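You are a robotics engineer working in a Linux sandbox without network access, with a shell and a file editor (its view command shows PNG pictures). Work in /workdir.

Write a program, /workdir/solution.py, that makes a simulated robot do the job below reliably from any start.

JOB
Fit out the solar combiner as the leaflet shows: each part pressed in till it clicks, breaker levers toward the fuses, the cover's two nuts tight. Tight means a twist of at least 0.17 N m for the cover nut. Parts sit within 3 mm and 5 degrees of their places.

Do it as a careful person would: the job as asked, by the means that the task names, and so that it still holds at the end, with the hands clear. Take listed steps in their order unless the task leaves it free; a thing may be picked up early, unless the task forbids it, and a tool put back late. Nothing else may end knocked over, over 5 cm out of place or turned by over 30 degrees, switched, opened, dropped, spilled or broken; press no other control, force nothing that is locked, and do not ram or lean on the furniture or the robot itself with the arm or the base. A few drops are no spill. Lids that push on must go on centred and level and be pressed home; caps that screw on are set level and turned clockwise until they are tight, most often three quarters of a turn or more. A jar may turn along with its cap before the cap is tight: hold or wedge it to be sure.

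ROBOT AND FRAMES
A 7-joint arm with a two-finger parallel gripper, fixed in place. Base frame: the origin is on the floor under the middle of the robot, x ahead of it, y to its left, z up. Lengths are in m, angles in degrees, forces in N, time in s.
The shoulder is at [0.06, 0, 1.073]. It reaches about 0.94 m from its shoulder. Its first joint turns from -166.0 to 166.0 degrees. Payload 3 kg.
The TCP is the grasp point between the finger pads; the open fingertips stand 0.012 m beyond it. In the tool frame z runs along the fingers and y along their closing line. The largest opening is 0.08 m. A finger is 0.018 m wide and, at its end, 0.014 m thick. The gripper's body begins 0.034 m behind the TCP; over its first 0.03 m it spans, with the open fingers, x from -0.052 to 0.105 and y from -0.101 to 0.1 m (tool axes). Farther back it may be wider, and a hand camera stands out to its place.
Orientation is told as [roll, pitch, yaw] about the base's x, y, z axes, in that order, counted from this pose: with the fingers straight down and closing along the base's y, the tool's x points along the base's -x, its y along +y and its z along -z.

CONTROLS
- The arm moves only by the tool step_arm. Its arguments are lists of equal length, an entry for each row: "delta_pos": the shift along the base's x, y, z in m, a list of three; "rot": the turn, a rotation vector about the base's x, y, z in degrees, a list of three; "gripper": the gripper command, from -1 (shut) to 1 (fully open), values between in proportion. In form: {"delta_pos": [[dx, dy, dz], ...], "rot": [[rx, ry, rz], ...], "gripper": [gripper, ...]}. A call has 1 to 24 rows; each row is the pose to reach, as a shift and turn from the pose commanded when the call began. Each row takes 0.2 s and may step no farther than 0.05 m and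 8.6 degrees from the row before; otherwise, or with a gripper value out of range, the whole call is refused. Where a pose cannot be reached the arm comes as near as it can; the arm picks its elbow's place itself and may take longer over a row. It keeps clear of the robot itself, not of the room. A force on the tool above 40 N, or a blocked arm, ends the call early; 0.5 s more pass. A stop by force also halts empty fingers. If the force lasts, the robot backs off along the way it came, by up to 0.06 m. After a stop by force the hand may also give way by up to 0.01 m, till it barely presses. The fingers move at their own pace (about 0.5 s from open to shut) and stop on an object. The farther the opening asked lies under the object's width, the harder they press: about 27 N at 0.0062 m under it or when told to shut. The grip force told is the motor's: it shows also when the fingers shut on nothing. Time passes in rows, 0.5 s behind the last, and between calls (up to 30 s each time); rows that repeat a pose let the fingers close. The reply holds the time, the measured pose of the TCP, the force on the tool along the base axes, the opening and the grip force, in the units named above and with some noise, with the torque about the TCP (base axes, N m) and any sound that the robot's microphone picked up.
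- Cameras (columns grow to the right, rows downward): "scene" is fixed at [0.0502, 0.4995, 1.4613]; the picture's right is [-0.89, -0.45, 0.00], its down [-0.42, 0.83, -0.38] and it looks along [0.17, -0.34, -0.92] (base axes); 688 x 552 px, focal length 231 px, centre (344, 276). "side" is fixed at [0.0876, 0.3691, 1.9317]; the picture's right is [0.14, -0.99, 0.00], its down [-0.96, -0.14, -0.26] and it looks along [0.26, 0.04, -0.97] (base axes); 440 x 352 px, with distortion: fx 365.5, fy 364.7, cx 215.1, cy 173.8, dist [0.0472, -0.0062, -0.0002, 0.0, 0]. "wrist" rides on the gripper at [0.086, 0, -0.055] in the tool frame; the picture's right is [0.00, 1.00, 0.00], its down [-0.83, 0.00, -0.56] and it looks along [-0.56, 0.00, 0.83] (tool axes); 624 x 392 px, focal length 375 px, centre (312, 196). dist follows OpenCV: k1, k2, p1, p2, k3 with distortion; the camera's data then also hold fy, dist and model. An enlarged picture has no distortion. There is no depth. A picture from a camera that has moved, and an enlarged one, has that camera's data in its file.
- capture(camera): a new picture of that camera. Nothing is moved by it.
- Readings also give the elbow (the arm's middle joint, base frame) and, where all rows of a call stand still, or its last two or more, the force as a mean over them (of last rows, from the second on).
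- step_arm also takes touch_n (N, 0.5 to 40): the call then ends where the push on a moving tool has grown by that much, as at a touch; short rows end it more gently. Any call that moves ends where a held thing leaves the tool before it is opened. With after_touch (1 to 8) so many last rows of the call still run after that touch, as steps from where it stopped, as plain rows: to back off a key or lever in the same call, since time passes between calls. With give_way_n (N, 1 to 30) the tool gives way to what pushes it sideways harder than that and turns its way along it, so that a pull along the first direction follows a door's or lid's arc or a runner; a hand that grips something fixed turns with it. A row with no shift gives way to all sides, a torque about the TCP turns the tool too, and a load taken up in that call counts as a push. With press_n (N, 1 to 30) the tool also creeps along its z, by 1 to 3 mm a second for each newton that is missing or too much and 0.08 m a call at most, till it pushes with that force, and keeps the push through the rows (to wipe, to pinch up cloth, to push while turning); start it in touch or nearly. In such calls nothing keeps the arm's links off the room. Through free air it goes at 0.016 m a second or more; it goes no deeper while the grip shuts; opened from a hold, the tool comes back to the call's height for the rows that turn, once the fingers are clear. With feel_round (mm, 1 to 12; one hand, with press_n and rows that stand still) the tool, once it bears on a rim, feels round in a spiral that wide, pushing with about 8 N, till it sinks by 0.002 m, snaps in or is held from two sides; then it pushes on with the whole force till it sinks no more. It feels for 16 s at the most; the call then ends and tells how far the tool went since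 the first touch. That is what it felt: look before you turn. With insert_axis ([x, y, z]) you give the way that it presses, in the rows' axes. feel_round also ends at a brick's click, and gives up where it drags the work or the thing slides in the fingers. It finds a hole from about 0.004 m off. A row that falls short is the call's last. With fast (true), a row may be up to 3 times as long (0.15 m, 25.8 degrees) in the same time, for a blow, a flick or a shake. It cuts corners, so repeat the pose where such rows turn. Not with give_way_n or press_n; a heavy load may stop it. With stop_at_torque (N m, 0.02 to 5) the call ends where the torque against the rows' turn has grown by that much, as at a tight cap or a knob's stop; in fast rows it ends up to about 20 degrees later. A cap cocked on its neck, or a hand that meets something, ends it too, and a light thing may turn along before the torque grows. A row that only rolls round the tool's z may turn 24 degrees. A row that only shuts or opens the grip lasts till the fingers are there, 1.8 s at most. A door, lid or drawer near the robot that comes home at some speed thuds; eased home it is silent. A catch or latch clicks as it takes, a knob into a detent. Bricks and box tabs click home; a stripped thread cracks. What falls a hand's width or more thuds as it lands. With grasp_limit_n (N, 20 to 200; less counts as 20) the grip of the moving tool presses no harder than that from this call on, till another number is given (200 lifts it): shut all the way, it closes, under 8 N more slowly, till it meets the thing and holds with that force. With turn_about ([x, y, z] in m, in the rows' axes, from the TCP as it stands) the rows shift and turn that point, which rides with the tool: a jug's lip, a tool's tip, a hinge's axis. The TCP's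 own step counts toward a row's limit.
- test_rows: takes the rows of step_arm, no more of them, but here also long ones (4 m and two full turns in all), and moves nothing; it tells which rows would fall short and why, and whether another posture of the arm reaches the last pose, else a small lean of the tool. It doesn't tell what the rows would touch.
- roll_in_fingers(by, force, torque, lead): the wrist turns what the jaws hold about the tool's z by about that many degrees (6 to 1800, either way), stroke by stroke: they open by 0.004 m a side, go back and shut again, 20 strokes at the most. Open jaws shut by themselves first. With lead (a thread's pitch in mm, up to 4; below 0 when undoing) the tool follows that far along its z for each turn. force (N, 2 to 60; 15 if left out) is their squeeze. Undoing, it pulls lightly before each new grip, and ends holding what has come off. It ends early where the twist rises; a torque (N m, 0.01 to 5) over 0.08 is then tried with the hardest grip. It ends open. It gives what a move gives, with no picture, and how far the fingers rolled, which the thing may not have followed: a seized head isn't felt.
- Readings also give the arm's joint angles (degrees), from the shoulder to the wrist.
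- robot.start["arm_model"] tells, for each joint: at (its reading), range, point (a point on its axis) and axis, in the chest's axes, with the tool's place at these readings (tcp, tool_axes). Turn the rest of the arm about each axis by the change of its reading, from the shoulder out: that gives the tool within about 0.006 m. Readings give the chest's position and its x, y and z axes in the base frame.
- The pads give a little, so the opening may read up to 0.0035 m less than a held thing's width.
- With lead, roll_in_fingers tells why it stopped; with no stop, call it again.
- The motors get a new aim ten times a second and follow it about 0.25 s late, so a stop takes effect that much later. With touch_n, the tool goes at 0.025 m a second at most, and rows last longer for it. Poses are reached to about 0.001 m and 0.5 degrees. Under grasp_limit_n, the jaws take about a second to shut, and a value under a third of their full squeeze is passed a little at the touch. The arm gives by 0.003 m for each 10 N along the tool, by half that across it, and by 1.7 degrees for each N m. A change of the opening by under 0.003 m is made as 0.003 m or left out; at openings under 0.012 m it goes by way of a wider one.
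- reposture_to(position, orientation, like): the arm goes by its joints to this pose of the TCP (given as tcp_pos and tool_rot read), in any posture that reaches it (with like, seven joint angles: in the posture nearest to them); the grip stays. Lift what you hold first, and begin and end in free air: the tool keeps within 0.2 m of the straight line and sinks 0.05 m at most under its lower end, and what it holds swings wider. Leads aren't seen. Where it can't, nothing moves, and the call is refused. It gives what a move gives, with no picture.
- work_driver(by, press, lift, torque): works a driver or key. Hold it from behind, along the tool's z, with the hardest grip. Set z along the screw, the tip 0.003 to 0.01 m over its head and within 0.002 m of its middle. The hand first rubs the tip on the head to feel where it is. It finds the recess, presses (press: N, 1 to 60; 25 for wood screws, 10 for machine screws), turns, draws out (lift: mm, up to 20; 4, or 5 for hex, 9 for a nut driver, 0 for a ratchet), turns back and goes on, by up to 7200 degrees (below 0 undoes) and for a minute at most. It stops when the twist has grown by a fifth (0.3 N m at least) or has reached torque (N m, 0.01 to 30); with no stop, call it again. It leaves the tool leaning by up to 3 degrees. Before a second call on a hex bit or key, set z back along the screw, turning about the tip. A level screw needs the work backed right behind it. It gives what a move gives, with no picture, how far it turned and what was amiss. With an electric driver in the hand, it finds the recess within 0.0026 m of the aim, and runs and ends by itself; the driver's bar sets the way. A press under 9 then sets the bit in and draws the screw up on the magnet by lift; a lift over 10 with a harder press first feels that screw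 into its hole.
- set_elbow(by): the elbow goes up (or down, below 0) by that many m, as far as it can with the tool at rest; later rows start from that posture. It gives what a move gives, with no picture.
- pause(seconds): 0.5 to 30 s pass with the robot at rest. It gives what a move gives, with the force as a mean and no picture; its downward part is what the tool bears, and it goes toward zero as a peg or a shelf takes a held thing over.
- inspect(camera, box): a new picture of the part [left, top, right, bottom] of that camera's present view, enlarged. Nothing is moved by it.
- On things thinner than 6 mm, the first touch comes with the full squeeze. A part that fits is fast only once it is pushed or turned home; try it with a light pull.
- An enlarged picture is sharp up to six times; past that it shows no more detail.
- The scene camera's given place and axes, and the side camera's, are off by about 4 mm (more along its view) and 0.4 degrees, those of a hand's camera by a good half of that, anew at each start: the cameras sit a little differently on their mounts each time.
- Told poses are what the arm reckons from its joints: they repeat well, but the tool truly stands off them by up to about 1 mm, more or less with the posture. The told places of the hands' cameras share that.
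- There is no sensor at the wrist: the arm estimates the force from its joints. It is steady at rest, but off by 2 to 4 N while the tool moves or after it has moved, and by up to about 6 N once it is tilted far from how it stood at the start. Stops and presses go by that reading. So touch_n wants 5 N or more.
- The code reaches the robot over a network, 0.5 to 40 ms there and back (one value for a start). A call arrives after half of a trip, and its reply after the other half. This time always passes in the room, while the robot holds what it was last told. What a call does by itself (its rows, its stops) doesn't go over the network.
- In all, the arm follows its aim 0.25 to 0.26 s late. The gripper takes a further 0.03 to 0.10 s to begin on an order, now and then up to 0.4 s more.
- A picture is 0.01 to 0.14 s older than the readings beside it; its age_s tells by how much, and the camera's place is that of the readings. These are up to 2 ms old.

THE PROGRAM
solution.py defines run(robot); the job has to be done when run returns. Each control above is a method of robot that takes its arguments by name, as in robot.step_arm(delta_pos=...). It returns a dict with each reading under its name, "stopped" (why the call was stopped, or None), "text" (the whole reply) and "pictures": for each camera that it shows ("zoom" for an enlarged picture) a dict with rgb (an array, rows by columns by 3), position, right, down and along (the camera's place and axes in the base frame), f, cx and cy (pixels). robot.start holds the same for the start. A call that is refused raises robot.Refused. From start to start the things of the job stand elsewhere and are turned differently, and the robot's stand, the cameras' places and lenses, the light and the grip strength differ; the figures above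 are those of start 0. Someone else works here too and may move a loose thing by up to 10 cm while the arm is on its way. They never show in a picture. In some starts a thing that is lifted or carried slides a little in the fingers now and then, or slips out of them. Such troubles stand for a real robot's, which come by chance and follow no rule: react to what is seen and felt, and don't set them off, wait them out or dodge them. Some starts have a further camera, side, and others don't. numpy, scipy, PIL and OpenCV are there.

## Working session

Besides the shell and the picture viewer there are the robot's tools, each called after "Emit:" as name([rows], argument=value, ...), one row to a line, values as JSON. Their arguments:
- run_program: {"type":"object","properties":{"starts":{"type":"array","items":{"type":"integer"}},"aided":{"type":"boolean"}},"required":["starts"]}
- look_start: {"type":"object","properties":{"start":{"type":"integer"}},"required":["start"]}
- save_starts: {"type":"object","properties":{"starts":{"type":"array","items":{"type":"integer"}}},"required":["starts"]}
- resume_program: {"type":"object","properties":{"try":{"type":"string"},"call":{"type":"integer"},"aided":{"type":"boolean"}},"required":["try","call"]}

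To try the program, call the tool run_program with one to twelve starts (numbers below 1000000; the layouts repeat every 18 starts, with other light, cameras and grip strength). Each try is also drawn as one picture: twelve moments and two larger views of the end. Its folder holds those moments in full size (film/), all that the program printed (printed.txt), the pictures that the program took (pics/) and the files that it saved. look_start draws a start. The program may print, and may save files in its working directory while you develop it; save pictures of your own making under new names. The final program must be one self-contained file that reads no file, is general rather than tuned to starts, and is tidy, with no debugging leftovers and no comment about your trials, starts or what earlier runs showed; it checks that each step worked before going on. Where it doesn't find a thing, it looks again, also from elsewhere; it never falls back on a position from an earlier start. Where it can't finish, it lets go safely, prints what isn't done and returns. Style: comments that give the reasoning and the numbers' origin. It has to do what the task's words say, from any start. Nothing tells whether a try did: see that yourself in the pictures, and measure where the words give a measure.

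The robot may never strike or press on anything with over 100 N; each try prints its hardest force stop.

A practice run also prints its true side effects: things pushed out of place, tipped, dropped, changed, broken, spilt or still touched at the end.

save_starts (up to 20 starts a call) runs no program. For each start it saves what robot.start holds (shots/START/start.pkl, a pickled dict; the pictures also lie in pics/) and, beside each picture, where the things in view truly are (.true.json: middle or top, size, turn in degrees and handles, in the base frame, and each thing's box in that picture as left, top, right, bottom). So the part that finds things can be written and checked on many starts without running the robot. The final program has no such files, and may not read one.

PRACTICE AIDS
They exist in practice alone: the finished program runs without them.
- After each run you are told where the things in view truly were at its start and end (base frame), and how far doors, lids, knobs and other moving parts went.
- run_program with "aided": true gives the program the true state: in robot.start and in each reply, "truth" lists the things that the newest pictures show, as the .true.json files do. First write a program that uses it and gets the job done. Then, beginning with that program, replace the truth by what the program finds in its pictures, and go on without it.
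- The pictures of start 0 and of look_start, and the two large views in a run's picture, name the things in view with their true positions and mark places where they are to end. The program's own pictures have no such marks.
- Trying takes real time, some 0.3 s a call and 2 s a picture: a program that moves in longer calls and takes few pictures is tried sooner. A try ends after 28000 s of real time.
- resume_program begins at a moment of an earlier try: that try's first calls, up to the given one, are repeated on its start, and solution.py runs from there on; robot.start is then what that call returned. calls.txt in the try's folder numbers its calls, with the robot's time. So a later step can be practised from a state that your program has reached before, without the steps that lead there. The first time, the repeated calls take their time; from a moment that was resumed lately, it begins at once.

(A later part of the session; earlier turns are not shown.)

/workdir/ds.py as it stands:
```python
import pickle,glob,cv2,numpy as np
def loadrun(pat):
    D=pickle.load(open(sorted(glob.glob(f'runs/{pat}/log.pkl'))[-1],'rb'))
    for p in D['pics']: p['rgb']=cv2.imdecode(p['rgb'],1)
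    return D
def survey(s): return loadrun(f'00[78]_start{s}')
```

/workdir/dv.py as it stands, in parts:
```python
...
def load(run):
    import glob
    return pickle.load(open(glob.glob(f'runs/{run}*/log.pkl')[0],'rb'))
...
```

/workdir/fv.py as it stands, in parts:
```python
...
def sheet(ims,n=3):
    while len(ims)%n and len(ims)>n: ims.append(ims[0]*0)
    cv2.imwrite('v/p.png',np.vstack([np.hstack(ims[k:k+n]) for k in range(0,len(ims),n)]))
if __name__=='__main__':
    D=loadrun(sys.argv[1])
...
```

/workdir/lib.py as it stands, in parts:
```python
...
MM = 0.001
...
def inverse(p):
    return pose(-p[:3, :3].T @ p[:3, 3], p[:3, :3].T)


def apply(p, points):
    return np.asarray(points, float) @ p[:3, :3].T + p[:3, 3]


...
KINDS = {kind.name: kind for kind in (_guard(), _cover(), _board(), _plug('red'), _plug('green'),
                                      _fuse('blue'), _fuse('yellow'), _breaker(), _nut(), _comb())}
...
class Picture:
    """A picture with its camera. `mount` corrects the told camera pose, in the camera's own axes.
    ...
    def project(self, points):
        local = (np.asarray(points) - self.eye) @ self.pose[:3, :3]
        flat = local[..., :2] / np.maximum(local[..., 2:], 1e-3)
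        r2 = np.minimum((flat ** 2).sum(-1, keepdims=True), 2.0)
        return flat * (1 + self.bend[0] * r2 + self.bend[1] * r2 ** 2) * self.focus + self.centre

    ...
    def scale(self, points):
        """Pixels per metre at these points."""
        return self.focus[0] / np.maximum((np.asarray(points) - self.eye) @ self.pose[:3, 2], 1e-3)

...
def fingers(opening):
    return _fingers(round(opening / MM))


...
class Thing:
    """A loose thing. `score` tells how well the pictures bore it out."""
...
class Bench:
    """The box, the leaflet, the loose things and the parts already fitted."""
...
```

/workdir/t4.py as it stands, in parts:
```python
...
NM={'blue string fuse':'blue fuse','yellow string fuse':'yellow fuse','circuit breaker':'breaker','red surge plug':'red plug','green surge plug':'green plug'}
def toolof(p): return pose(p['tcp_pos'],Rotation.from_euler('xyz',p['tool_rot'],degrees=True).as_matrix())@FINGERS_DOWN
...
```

Emit:
run_program(starts=[1,2,3,5,7,8,10,11,13,16], aided=true)

```text
start 1: the program ran to its end; ended at 201 s after 99 calls; force stops 0; side effects: none; picture: runs/016_start1/film.png
truly, at the start (base frame, m): clear cover middle [0.682, 0.246, 0.787], turned -50.0 degrees; blue string fuse middle [0.046, 0.644, 0.755], turned -47.0 degrees; yellow string fuse middle [0.073, 0.615, 0.755], turned -47.0 degrees; yellow string fuse middle [0.128, 0.556, 0.755], turned -47.0 degrees; blue string fuse middle [0.101, 0.585, 0.755], turned -47.0 degrees; fuse guard middle [0.143, 0.804, 0.766], turned -147.0 degrees; red surge plug middle [0.237, 0.59, 0.749], turned 156.0 degrees; circuit breaker middle [0.475, 0.218, 0.777], turned -70.0 degrees; green surge plug middle [0.385, 0.649, 0.749], turned -79.0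 degrees; circuit breaker middle [0.488, 0.121, 0.777], turned -20.0 degrees; red surge plug middle [0.178, 0.391, 0.749], turned -163.0 degrees; circuit breaker middle [0.567, 0.102, 0.777], turned -57.0 degrees; comb bar middle [0.507, 0.532, 0.746], turned 78.0 degrees; cover nut middle [0.382, 0.745, 0.752], turned 136.0 degrees; cover nut middle [0.355, 0.226, 0.752], turned 127.0 degrees
truly, at the end (base frame, m): clear cover middle [0.392, 0.4, 0.814], turned 135.0 degrees; blue string fuse middle [0.046, 0.644, 0.755], turned -47.0 degrees; yellow string fuse middle [0.073, 0.615, 0.755], turned -47.0 degrees; yellow string fuse middle [0.128, 0.556, 0.755], turned -47.0 degrees; blue string fuse middle [0.101, 0.585, 0.755], turned -47.0 degrees; fuse guard middle [0.143, 0.804, 0.766], turned -147.0 degrees; red surge plug middle [0.237, 0.59, 0.749], turned 156.0 degrees; circuit breaker middle [0.475, 0.218, 0.777], turned -70.0 degrees; green surge plug middle [0.385, 0.649, 0.749], turned -79.0 degrees; circuit breaker middle [0.488, 0.121, 0.777], turned -20.0 degrees; red surge plug middle [0.178, 0.391, 0.749], turned -163.0 degrees; circuit breaker middle [0.567, 0.102, 0.777], turned -57.0 degrees; comb bar middle [0.507, 0.532, 0.746], turned 78.0 degrees; cover nut middle [0.449, 0.417, 0.852], turned 110.0 degrees; cover nut middle [0.528, 0.325, 0.752], turned -18.0 degrees; leaflet middle [0.671, 0.615, 0.873], turned -45.0 degrees
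2

start 2: the program ran to its end; ended at 149 s after 76 calls; force stops 0; side effects: none; picture: runs/016_start2/film.png
truly, at the start (base frame, m): clear cover middle [0.776, 0.247, 0.787], turned 54.0 degrees; blue string fuse middle [0.067, 0.618, 0.755], turned -43.0 degrees; yellow string fuse middle [0.097, 0.591, 0.755], turned -43.0 degrees; yellow string fuse middle [0.155, 0.536, 0.755], turned -43.0 degrees; blue string fuse middle [0.126, 0.564, 0.755], turned -43.0 degrees; fuse guard middle [0.223, 0.688, 0.766], turned 9.0 degrees; red surge plug middle [0.332, 0.605, 0.749], turned -54.0 degrees; circuit breaker middle [0.497, 0.25, 0.777], turned -77.0 degrees; green surge plug middle [0.417, 0.661, 0.749], turned -25.0 degrees; circuit breaker middle [0.509, 0.172, 0.777], turned -42.0 degrees; red surge plug middle [0.549, 0.521, 0.749], turned -168.0 degrees; circuit breaker middle [0.576, 0.1, 0.777], turned -57.0 degrees; comb bar middle [0.206, 0.415, 0.746], turned -147.0 degrees; cover nut middle [0.334, 0.27, 0.752], turned -36.0 degrees; cover nut middle [0.137, 0.453, 0.752], turned -150.0 degrees; fuse board middle [0.13, 0.559, 0.749], turned -43.0 degrees
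truly, at the end (base frame, m): clear cover middle [0.428, 0.435, 0.814], turned 135.0 degrees; blue string fuse middle [0.067, 0.618, 0.755], turned -43.0 degrees; yellow string fuse middle [0.097, 0.591, 0.755], turned -43.0 degrees; yellow string fuse middle [0.155, 0.536, 0.755], turned -43.0 degrees; blue string fuse middle [0.126, 0.564, 0.755], turned -43.0 degrees; fuse guard middle [0.223, 0.688, 0.766], turned 9.0 degrees; red surge plug middle [0.332, 0.605, 0.749], turned -54.0 degrees; circuit breaker middle [0.497, 0.25, 0.777], turned -77.0 degrees; green surge plug middle [0.417, 0.661, 0.749], turned -25.0 degrees; circuit breaker middle [0.509, 0.172, 0.777], turned -42.0 degrees; red surge plug middle [0.549, 0.521, 0.749], turned -168.0 degrees; circuit breaker middle [0.576, 0.1, 0.777], turned -57.0 degrees; comb bar middle [0.206, 0.415, 0.746], turned -147.0 degrees; cover nut middle [0.32, 0.28, 0.751], turned -27.0 degrees; cover nut middle [0.492, 0.369, 0.852], turned -38.0 degrees; leaflet middle [0.659, 0.64, 0.873], turned -42.0 degrees
2

start 3: the program ran to its end; ended at 164 s after 80 calls; force stops 0; side effects: none; picture: runs/016_start3/film.png
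truly, at the start (base frame, m): clear cover middle [0.763, 0.25, 0.787], turned -33.0 degrees; blue string fuse middle [0.051, 0.639, 0.755], turned -32.0 degrees; yellow string fuse middle [0.085, 0.618, 0.755], turned -32.0 degrees; yellow string fuse middle [0.152, 0.575, 0.755], turned -32.0 degrees; blue string fuse middle [0.119, 0.597, 0.755], turned -32.0 degrees; fuse guard middle [0.256, 0.633, 0.766], turned 126.0 degrees; red surge plug middle [0.197, 0.431, 0.749], turned -110.0 degrees; circuit breaker middle [0.45, 0.204, 0.777], turned -52.0 degrees; green surge plug middle [0.487, 0.629, 0.749], turned 1.0 degrees; circuit breaker middle [0.489, 0.183, 0.777], turned -46.0 degrees; red surge plug middle [0.381, 0.615, 0.749], turned 114.0 degrees; circuit breaker middle [0.573, 0.077, 0.777], turned -38.0 degrees; comb bar middle [0.333, 0.328, 0.746], turned 4.0 degrees; cover nut middle [0.108, 0.477, 0.752], turned -88.0 degrees; cover nut middle [0.498, 0.53, 0.752], turned 17.0 degrees; fuse board middle [0.124, 0.593, 0.749], turned -32.0 degrees
truly, at the end (base frame, m): clear cover middle [0.763, 0.25, 0.787], turned -33.0 degrees; blue string fuse middle [0.294, 0.507, 0.747], turned -42.0 degrees; yellow string fuse middle [0.084, 0.618, 0.755], turned -32.0 degrees; yellow string fuse middle [0.152, 0.576, 0.755], turned -32.0 degrees; blue string fuse middle [0.118, 0.597, 0.755], turned -32.0 degrees; fuse guard middle [0.256, 0.633, 0.766], turned 126.0 degrees; red surge plug middle [0.197, 0.431, 0.749], turned -110.0 degrees; circuit breaker middle [0.45, 0.204, 0.777], turned -52.0 degrees; green surge plug middle [0.487, 0.629, 0.749], turned 1.0 degrees; circuit breaker middle [0.512, 0.411, 0.776], turned 124.0 degrees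; red surge plug middle [0.381, 0.615, 0.749], turned 114.0 degrees; circuit breaker middle [0.473, 0.446, 0.793], turned -45.0 degrees; comb bar middle [0.333, 0.328, 0.746], turned 4.0 degrees; cover nut middle [0.108, 0.477, 0.752], turned -88.0 degrees; cover nut middle [0.498, 0.53, 0.752], turned 17.0 degrees; fuse board middle [0.121, 0.595, 0.749], turned -32.0 degrees
END TypeError('cannot unpack non-iterable NoneType object')
2

start 5: the program ran to its end; ended at 284 s after 152 calls; force stops 0; side effects: none; picture: runs/016_start5/film.png
truly, at the start (base frame, m): clear cover middle [0.701, -0.367, 0.787], turned 85.0 degrees; blue string fuse middle [0.504, 0.379, 0.755], turned -99.0 degrees; yellow string fuse middle [0.498, 0.339, 0.755], turned -99.0 degrees; yellow string fuse middle [0.486, 0.26, 0.755], turned -99.0 degrees; blue string fuse middle [0.492, 0.3, 0.755], turned -99.0 degrees; fuse guard middle [0.742, 0.366, 0.766], turned 20.0 degrees; red surge plug middle [0.659, 0.17, 0.749], turned -80.0 degrees; circuit breaker middle [0.455, -0.201, 0.777], turned -62.0 degrees; green surge plug middle [0.711, 0.258, 0.749], turned -37.0 degrees; circuit breaker middle [0.51, -0.28, 0.777], turned -73.0 degrees; red surge plug middle [0.726, 0.059, 0.749], turned 60.0 degrees; circuit breaker middle [0.412, -0.341, 0.777], turned -85.0 degrees; comb bar middle [0.386, 0.202, 0.746], turned -66.0 degrees; cover nut middle [0.619, 0.234, 0.752], turned 28.0 degrees; cover nut middle [0.601, 0.436, 0.752], turned -123.0 degrees; fuse board middle [0.491, 0.294, 0.749], turned -99.0 degrees
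truly, at the end (base frame, m): clear cover middle [0.701, -0.367, 0.787], turned 85.0 degrees; blue string fuse middle [0.508, 0.053, 0.773], turned -91.0 degrees; yellow string fuse middle [0.498, 0.339, 0.755], turned -99.0 degrees; yellow string fuse middle [0.509, -0.013, 0.763], turned 153.0 degrees; blue string fuse middle [0.492, 0.3, 0.755], turned -99.0 degrees; fuse guard middle [0.742, 0.366, 0.766], turned 20.0 degrees; red surge plug middle [0.659, 0.17, 0.749], turned -80.0 degrees; circuit breaker middle [0.455, -0.201, 0.777], turned -62.0 degrees; green surge plug middle [0.711, 0.258, 0.749], turned -37.0 degrees; circuit breaker middle [0.51, -0.28, 0.777], turned -73.0 degrees; red surge plug middle [0.603, 0.052, 0.781], turned 92.0 degrees; circuit breaker middle [0.6, -0.048, 0.776], turned -80.0 degrees; comb bar middle [0.605, -0.045, 0.791], turned -67.0 degrees; cover nut middle [0.619, 0.234, 0.752], turned 28.0 degrees; cover nut middle [0.601, 0.436, 0.752], turned -123.0 degrees; leaflet middle [0.886, 0.071, 0.873], turned -90.0 degrees
5

start 7: the program ran to its end; ended at 451 s after 254 calls; force stops 0; side effects: none; picture: runs/016_start7/film.png
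truly, at the start (base frame, m): clear cover middle [0.63, 0.235, 0.787], turned -39.0 degrees; blue string fuse middle [0.015, 0.556, 0.755], turned -35.0 degrees; yellow string fuse middle [0.048, 0.533, 0.755], turned -35.0 degrees; yellow string fuse middle [0.114, 0.488, 0.755], turned -35.0 degrees; blue string fuse middle [0.081, 0.51, 0.755], turned -35.0 degrees; fuse guard middle [0.244, 0.718, 0.766], turned -45.0 degrees; red surge plug middle [0.399, 0.775, 0.749], turned 11.0 degrees; circuit breaker middle [0.401, 0.221, 0.777], turned -69.0 degrees; green surge plug middle [0.038, 0.702, 0.749], turned -102.0 degrees; circuit breaker middle [0.483, 0.117, 0.777], turned -44.0 degrees; red surge plug middle [0.436, 0.592, 0.749], turned 72.0 degrees; circuit breaker middle [0.515, 0.061, 0.777], turned -22.0 degrees; comb bar middle [0.138, 0.597, 0.746], turned -148.0 degrees; cover nut middle [0.252, 0.315, 0.752], turned -30.0 degrees; cover nut middle [0.079, 0.638, 0.752], turned -176.0 degrees; fuse board middle [0.086, 0.507, 0.749], turned -35.0 degrees
truly, at the end (base frame, m): clear cover middle [0.63, 0.235, 0.787], turned -39.0 degrees; blue string fuse middle [0.015, 0.556, 0.755], turned -35.0 degrees; yellow string fuse middle [0.235, 0.466, 0.753], turned -45.0 degrees; yellow string fuse middle [0.113, 0.488, 0.755], turned -35.0 degrees; blue string fuse middle [0.287, 0.432, 0.772], turned -42.0 degrees; fuse guard middle [0.315, 0.403, 0.778], turned -45.0 degrees; red surge plug middle [0.339, 0.509, 0.784], turned -45.0 degrees; circuit breaker middle [0.418, 0.431, 0.793], turned -45.0 degrees; green surge plug middle [0.312, 0.537, 0.773], turned 135.0 degrees; circuit breaker middle [0.402, 0.446, 0.793], turned -45.0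 degrees; red surge plug middle [0.436, 0.592, 0.749], turned 72.0 degrees; circuit breaker middle [0.433, 0.416, 0.793], turned -45.0 degrees; comb bar middle [0.327, 0.446, 0.768], turned -46.0 degrees; cover nut middle [0.252, 0.315, 0.752], turned -30.0 degrees; cover nut middle [0.079, 0.638, 0.752], turned -176.0 degrees; fuse board middle [0.086, 0.507, 0.749], turned -35.0 degrees
5

start 8: the program ran to its end; ended at 362 s after 215 calls; force stops 0; side effects: none; picture: runs/016_start8/film.png
truly, at the start (base frame, m): clear cover middle [0.644, 0.236, 0.787], turned -31.0 degrees; blue string fuse middle [0.008, 0.592, 0.755], turned -44.0 degrees; yellow string fuse middle [0.037, 0.564, 0.755], turned -44.0 degrees; yellow string fuse middle [0.094, 0.508, 0.755], turned -44.0 degrees; blue string fuse middle [0.065, 0.536, 0.755], turned -44.0 degrees; fuse guard middle [0.092, 0.821, 0.766], turned 111.0 degrees; red surge plug middle [0.245, 0.759, 0.749], turned 71.0 degrees; circuit breaker middle [0.402, 0.173, 0.777], turned -57.0 degrees; green surge plug middle [-0.069, 0.709, 0.749], turned -5.0 degrees; circuit breaker middle [0.485, 0.122, 0.777], turned -41.0 degrees; red surge plug middle [0.406, 0.595, 0.749], turned -64.0 degrees; circuit breaker middle [0.524, 0.059, 0.777], turned -49.0 degrees; comb bar middle [0.192, 0.665, 0.746], turned -106.0 degrees; cover nut middle [0.285, 0.639, 0.752], turned -5.0 degrees; cover nut middle [0.076, 0.707, 0.752], turned -36.0 degrees; leaflet middle [0.528, 0.686, 0.873], turned -46.0 degrees
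truly, at the end (base frame, m): clear cover middle [0.644, 0.236, 0.787], turned -31.0 degrees; blue string fuse middle [0.287, 0.432, 0.767], turned 135.0 degrees; yellow string fuse middle [0.309, 0.41, 0.767], turned -45.0 degrees; yellow string fuse middle [0.25, 0.454, 0.753], turned 143.0 degrees; blue string fuse middle [0.243, 0.472, 0.753], turned -44.0 degrees; fuse guard middle [0.32, 0.398, 0.773], turned 135.0 degrees; red surge plug middle [0.245, 0.759, 0.749], turned 71.0 degrees; circuit breaker middle [0.433, 0.416, 0.793], turned -44.0 degrees; green surge plug middle [-0.069, 0.709, 0.749], turned -5.0 degrees; circuit breaker middle [0.418, 0.431, 0.793], turned -45.0 degrees; red surge plug middle [0.406, 0.595, 0.749], turned -64.0 degrees; circuit breaker middle [0.402, 0.446, 0.793], turned -45.0 degrees; comb bar middle [0.348, 0.513, 0.773], turned -46.0 degrees; cover nut middle [0.285, 0.639, 0.752], turned -5.0 degrees; cover nut middle [0.076, 0.707, 0.752], turned -36.0 degrees; fuse board middle [0.07, 0.532, 0.749], turned -44.0 degrees
4

start 10: the program ran to its end; ended at 210 s after 110 calls; force stops 0; side effects: none; picture: runs/016_start10/film.png
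truly, at the start (base frame, m): clear cover middle [0.799, 0.334, 0.787], turned 46.0 degrees; blue string fuse middle [0.157, 0.66, 0.755], turned -58.0 degrees; yellow string fuse middle [0.178, 0.626, 0.755], turned -58.0 degrees; yellow string fuse middle [0.22, 0.558, 0.755], turned -58.0 degrees; blue string fuse middle [0.199, 0.592, 0.755], turned -58.0 degrees; fuse guard middle [0.361, 0.764, 0.766], turned 148.0 degrees; red surge plug middle [0.339, 0.645, 0.749], turned -91.0 degrees; circuit breaker middle [0.479, 0.243, 0.777], turned -83.0 degrees; green surge plug middle [0.023, 0.716, 0.749], turned -82.0 degrees; circuit breaker middle [0.561, 0.214, 0.777], turned -67.0 degrees; red surge plug middle [0.093, 0.831, 0.749], turned 110.0 degrees; circuit breaker middle [0.647, 0.169, 0.777], turned -57.0 degrees; comb bar middle [0.565, 0.571, 0.746], turned 128.0 degrees; cover nut middle [0.664, 0.496, 0.752], turned -105.0 degrees; cover nut middle [0.307, 0.389, 0.752], turned 119.0 degrees
truly, at the end (base frame, m): clear cover middle [0.799, 0.334, 0.787], turned 46.0 degrees; blue string fuse middle [0.157, 0.66, 0.755], turned -58.0 degrees; yellow string fuse middle [0.178, 0.626, 0.755], turned -58.0 degrees; yellow string fuse middle [0.22, 0.558, 0.755], turned -58.0 degrees; blue string fuse middle [0.199, 0.592, 0.755], turned -58.0 degrees; fuse guard middle [0.361, 0.764, 0.766], turned 148.0 degrees; red surge plug middle [0.339, 0.645, 0.749], turned -91.0 degrees; circuit breaker middle [0.508, 0.299, 0.777], turned -55.0 degrees; green surge plug middle [0.023, 0.716, 0.749], turned -82.0 degrees; circuit breaker middle [0.524, 0.466, 0.793], turned -45.0 degrees; red surge plug middle [0.445, 0.545, 0.783], turned -45.0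 degrees; circuit breaker middle [0.508, 0.482, 0.793], turned -45.0 degrees; comb bar middle [0.565, 0.571, 0.746], turned 128.0 degrees; cover nut middle [0.664, 0.496, 0.752], turned -105.0 degrees; cover nut middle [0.307, 0.389, 0.752], turned 119.0 degrees; leaflet middle [0.65, 0.746, 0.873], turned -45.0 degrees
END Trouble('the part slipped out of the fingers')
0

start 11: the program ran to its end; ended at 277 s after 150 calls; force stops 0; side effects: none; picture: runs/016_start11/film.png
truly, at the start (base frame, m): clear cover middle [0.676, -0.212, 0.787], turned 77.0 degrees; blue string fuse middle [0.549, 0.483, 0.755], turned -87.0 degrees; yellow string fuse middle [0.551, 0.443, 0.755], turned -87.0 degrees; yellow string fuse middle [0.556, 0.364, 0.755], turned -87.0 degrees; blue string fuse middle [0.553, 0.403, 0.755], turned -87.0 degrees; fuse guard middle [0.799, 0.414, 0.766], turned -133.0 degrees; red surge plug middle [0.458, 0.532, 0.749], turned 139.0 degrees; circuit breaker middle [0.452, -0.072, 0.777], turned -90.0 degrees; green surge plug middle [0.644, 0.584, 0.749], turned -102.0 degrees; circuit breaker middle [0.472, -0.189, 0.777], turned -89.0 degrees; red surge plug middle [0.665, 0.329, 0.749], turned -179.0 degrees; circuit breaker middle [0.479, -0.234, 0.777], turned -83.0 degrees; comb bar middle [0.749, 0.279, 0.746], turned 11.0 degrees; cover nut middle [0.451, 0.459, 0.752], turned 170.0 degrees; cover nut middle [0.481, 0.402, 0.752], turned -77.0 degrees; fuse board middle [0.554, 0.397, 0.749], turned -87.0 degrees
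truly, at the end (base frame, m): clear cover middle [0.676, -0.212, 0.787], turned 77.0 degrees; blue string fuse middle [0.558, 0.153, 0.772], turned -90.0 degrees; yellow string fuse middle [0.561, 0.123, 0.774], turned -85.0 degrees; yellow string fuse middle [0.556, 0.364, 0.755], turned -87.0 degrees; blue string fuse middle [0.553, 0.403, 0.755], turned -87.0 degrees; fuse guard middle [0.799, 0.414, 0.766], turned -133.0 degrees; red surge plug middle [0.676, 0.134, 0.776], turned 0.0 degrees; circuit breaker middle [0.452, -0.072, 0.777], turned -90.0 degrees; green surge plug middle [0.644, 0.584, 0.749], turned -102.0 degrees; circuit breaker middle [0.472, -0.189, 0.777], turned -89.0 degrees; red surge plug middle [0.665, 0.329, 0.749], turned -179.0 degrees; circuit breaker middle [0.658, 0.069, 0.776], turned -16.0 degrees; comb bar middle [0.643, 0.073, 0.791], turned -90.0 degrees; cover nut middle [0.451, 0.459, 0.752], turned 170.0 degrees; cover nut middle [0.481, 0.402, 0.752], turned -77.0 degrees; leaflet middle [0.919, 0.101, 0.873], turned -91.0 degrees
5

start 13: the program ran to its end; ended at 215 s after 114 calls; force stops 0; side effects: none; picture: runs/016_start13/film.png
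truly, at the start (base frame, m): clear cover middle [0.739, 0.308, 0.787], turned -138.0 degrees; blue string fuse middle [0.141, 0.649, 0.755], turned -33.0 degrees; yellow string fuse middle [0.175, 0.627, 0.755], turned -33.0 degrees; yellow string fuse middle [0.242, 0.584, 0.755], turned -33.0 degrees; blue string fuse middle [0.208, 0.606, 0.755], turned -33.0 degrees; fuse guard middle [0.469, 0.674, 0.766], turned -136.0 degrees; red surge plug middle [0.374, 0.707, 0.749], turned 117.0 degrees; circuit breaker middle [0.526, 0.22, 0.777], turned -26.0 degrees; green surge plug middle [0.296, 0.664, 0.749], turned 131.0 degrees; circuit breaker middle [0.571, 0.193, 0.777], turned -41.0 degrees; red surge plug middle [0.293, 0.443, 0.749], turned 143.0 degrees; circuit breaker middle [0.759, 0.112, 0.777], turned -40.0 degrees; comb bar middle [0.216, 0.76, 0.746], turned 87.0 degrees; cover nut middle [0.582, 0.622, 0.752], turned -173.0 degrees; cover nut middle [0.432, 0.292, 0.752], turned 82.0 degrees; fuse board middle [0.213, 0.602, 0.749], turned -33.0 degrees
truly, at the end (base frame, m): clear cover middle [0.499, 0.435, 0.814], turned -45.0 degrees; blue string fuse middle [0.428, 0.432, 0.773], turned -45.0 degrees; yellow string fuse middle [0.175, 0.627, 0.755], turned -33.0 degrees; yellow string fuse middle [0.474, 0.375, 0.763], turned 46.0 degrees; blue string fuse middle [0.208, 0.606, 0.755], turned -33.0 degrees; fuse guard middle [0.469, 0.674, 0.766], turned -136.0 degrees; red surge plug middle [0.374, 0.707, 0.749], turned 117.0 degrees; circuit breaker middle [0.544, 0.446, 0.793], turned -45.0 degrees; green surge plug middle [0.296, 0.664, 0.749], turned 131.0 degrees; circuit breaker middle [0.559, 0.431, 0.794], turned -45.0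 degrees; red surge plug middle [0.293, 0.443, 0.749], turned 143.0 degrees; circuit breaker middle [0.759, 0.112, 0.777], turned -40.0 degrees; comb bar middle [0.216, 0.76, 0.746], turned 87.0 degrees; cover nut middle [0.582, 0.622, 0.752], turned -173.0 degrees; cover nut middle [0.432, 0.292, 0.752], turned 82.0 degrees; fuse board middle [0.213, 0.602, 0.749], turned -33.0 degrees
4

start 16: the program ran to its end; ended at 216 s after 110 calls; force stops 0; side effects: none; picture: runs/016_start16/film.png
truly, at the start (base frame, m): clear cover middle [0.244, -0.649, 0.787], turned -127.0 degrees; blue string fuse middle [0.655, -0.011, 0.755], turned -137.0 degrees; yellow string fuse middle [0.626, -0.038, 0.755], turned -137.0 degrees; yellow string fuse middle [0.567, -0.092, 0.755], turned -137.0 degrees; blue string fuse middle [0.596, -0.065, 0.755], turned -137.0 degrees; fuse guard middle [0.741, -0.281, 0.766], turned 148.0 degrees; red surge plug middle [0.371, -0.2, 0.749], turned 160.0 degrees; circuit breaker middle [0.193, -0.409, 0.777], turned -153.0 degrees; green surge plug middle [0.804, -0.163, 0.749], turned -113.0 degrees; circuit breaker middle [0.157, -0.466, 0.777], turned -117.0 degrees; red surge plug middle [0.536, -0.008, 0.749], turned -52.0 degrees; circuit breaker middle [0.094, -0.534, 0.777], turned -143.0 degrees; comb bar middle [0.47, -0.082, 0.746], turned 153.0 degrees; cover nut middle [0.457, -0.161, 0.752], turned 116.0 degrees; cover nut middle [0.666, -0.399, 0.752], turned -177.0 degrees
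truly, at the end (base frame, m): clear cover middle [0.383, -0.467, 0.815], turned -11.0 degrees; blue string fuse middle [0.478, -0.25, 0.753], turned -136.0 degrees; yellow string fuse middle [0.437, -0.332, 0.753], turned -44.0 degrees; yellow string fuse middle [0.566, -0.092, 0.755], turned -137.0 degrees; blue string fuse middle [0.596, -0.065, 0.755], turned -137.0 degrees; fuse guard middle [0.741, -0.281, 0.766], turned 148.0 degrees; red surge plug middle [0.371, -0.2, 0.749], turned 160.0 degrees; circuit breaker middle [0.193, -0.409, 0.777], turned -153.0 degrees; green surge plug middle [0.804, -0.163, 0.749], turned -113.0 degrees; circuit breaker middle [0.302, -0.466, 0.751], turned 45.0 degrees; red surge plug middle [0.536, -0.008, 0.749], turned -52.0 degrees; circuit breaker middle [0.446, -0.402, 0.793], turned -135.0 degrees; comb bar middle [0.47, -0.082, 0.746], turned 153.0 degrees; cover nut middle [0.457, -0.161, 0.752], turned 116.0 degrees; cover nut middle [0.666, -0.399, 0.752], turned -177.0 degrees; leaflet middle [0.61, -0.673, 0.873], turned -134.0 degrees
4
```

```bash
cd /workdir
cat > t24.py <<'E'
from t4 import *
from fv import sheet,overlay
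import glob,pickle
def samples(pre='016'):
    try: return pickle.load(open(f'samples{pre}.pkl','rb'))
    except FileNotFoundError: pass
    out=[]
    for r in sorted(glob.glob(f'runs/{pre}_start*')):
        D=loadrun(r[5:])
        for s in D.get('samples',[]):
            s=dict(s,run=r[9:],box=D['box'],mount=D['mount'],leaflet=D['leaflet'],pics=D['pics'][s['pic']:s['pic']+3])
            T=[t for p in s['pics'] for t in p['truth'] if NM.get(t['name'],t['name'])==s['kind']]
            known=[apply(at,KINDS[n].bulk.middle) for n,at,*_ in s['fitted']+s['things'] if n==s['kind']]
            T=[t for t in T if all(np.linalg.norm(k-t['centre'])>.006 for k in known)]
            s['true']=min(T,key=lambda t:np.linalg.norm((t['centre']-s['at'][:3,3])[:2])) if T else None
            out.append(s)
    pickle.dump(out,open(f'samples{pre}.pkl','wb')); return out
def setup(s):
    B=Bench(s['box']); B.leaflet=s['leaflet']
    B.fitted=[Thing(KINDS[n],at,.8) for n,at in s['fitted']]; B.things=[Thing(KINDS[n],at,sc) for n,at,sc in s['things']]
    return B,[Picture(p,s['mount'],None,[(fingers(p['width']),toolof(p))]) for p in s['pics']]
if __name__=='__main__':
    S=samples(); ims=[]
    for i,s in enumerate(S):
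        t=s['true']; B,P=setup(s); inv=inverse(s['box'])
        c=np.array(t['centre']) if t else s['at'][:3,3]
        print(i,s['run'],s['kind'],(apply(inv,s['at'][:3,3])/MM).round().astype(int),t and ((apply(inv,c)/MM).round().astype(int),t['tilt']))
        p=P[0]; q=p.project(c); h=max(.05,KINDS[s['kind']].bulk.radius*1.1)*p.scale(c)
        k=110/h; M=np.array([[k,0,110-k*q[0]],[0,k,110-k*q[1]]])
        im=cv2.warpAffine((255*(p.rgb[...,::-1].clip(0,255)/255)**.7).astype(np.uint8),M,(220,220)); cv2.putText(im,str(i),(3,16),0,.6,(0,255,255),2); ims.append(im)
    sheet(ims,7)
E
python3 t24.py
```

```text
0 start1 cover nut [-42  30 144] (array([ 28,  52, 112]), 0)
1 start1 cover nut [103   1 137] (array([149,  43,  12]), 180)
2 start11 breaker [43 37 94] (array([33, 50, 36]), 90)
3 start11 red plug [-67  40  92] (array([-29,  67,  36]), 93)
4 start11 blue fuse [-47 -52  67] (array([-48, -51,  32]), 6)
5 start11 yellow fuse [-16 -51  67] (array([-18, -48,  34]), 21)
6 start11 comb bar [46 70 85] (array([32, 34, 51]), 90)
7 start13 breaker [46 41 54] (array([46, 41, 54]), 0)
8 start13 blue fuse [-48 -51  67] (array([-47, -51,  33]), 5)
9 start13 yellow fuse [ 17 -51  67] (array([ 25, -59,  23]), 104)
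10 start13 clear cover [ 1  0 61] (array([ 1,  1, 74]), 0)
11 start16 breaker [ 80  26 131] (array([171, -18,  11]), 94)
12 start16 blue fuse [-66 -48  98] (array([-106,  -45,   13]), 113)
13 start16 yellow fuse [  3 -48  85] (array([-19, -16,  13]), 36)
14 start16 clear cover [ 70  35 130] (array([115,  41,  75]), 17)
15 start2 cover nut [ -8 -91 125] (array([  33, -186,   11]), 90)
16 start2 cover nut [102   0 136] (array([ 92,  -1, 112]), 0)
17 start3 breaker [46 39 53] (array([77, 43, 36]), 90)
18 start3 blue fuse [-79 -48 135] (array([-145,  -44,    7]), 87)
19 start5 breaker [24 40 53] (array([53, 40, 36]), 90)
20 start5 red plug [-67  40  54] (array([-67,  42,  53]), 4)
21 start5 blue fuse [-47 -52  67] (array([-48, -52,  33]), 11)
22 start5 yellow fuse [-16 -52  68] (array([ 18, -51,  23]), 98)
23 start5 comb bar [46 71 85] (array([50, 45, 51]), 90)
24 start7 comb bar [ 22  72 106] (array([-28,  -2,  24]), 110)
25 start7 green plug [-73  37 130] (array([-104,   40,   33]), 42)
26 start7 blue fuse [-48 -52  68] (array([-48, -51,  34]), 39)
27 start7 yellow fuse [-16 -52  68] (array([-109,  -65,   13]), 45)
28 start7 fuse guard [ -1 -52  60] (array([ -7, -53,  38]), 4)
29 start8 yellow fuse [ 16 -52  68] (array([-81, -60,  13]), 172)
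30 start8 blue fuse [-17 -49  68] (array([-107,  -55,   13]), 81)
31 start8 comb bar [-29  78 105] (array([-62,  48,  33]), 90)
32 start8 fuse guard [ -1 -52  62] (array([  0, -53,  33]), 0)
```

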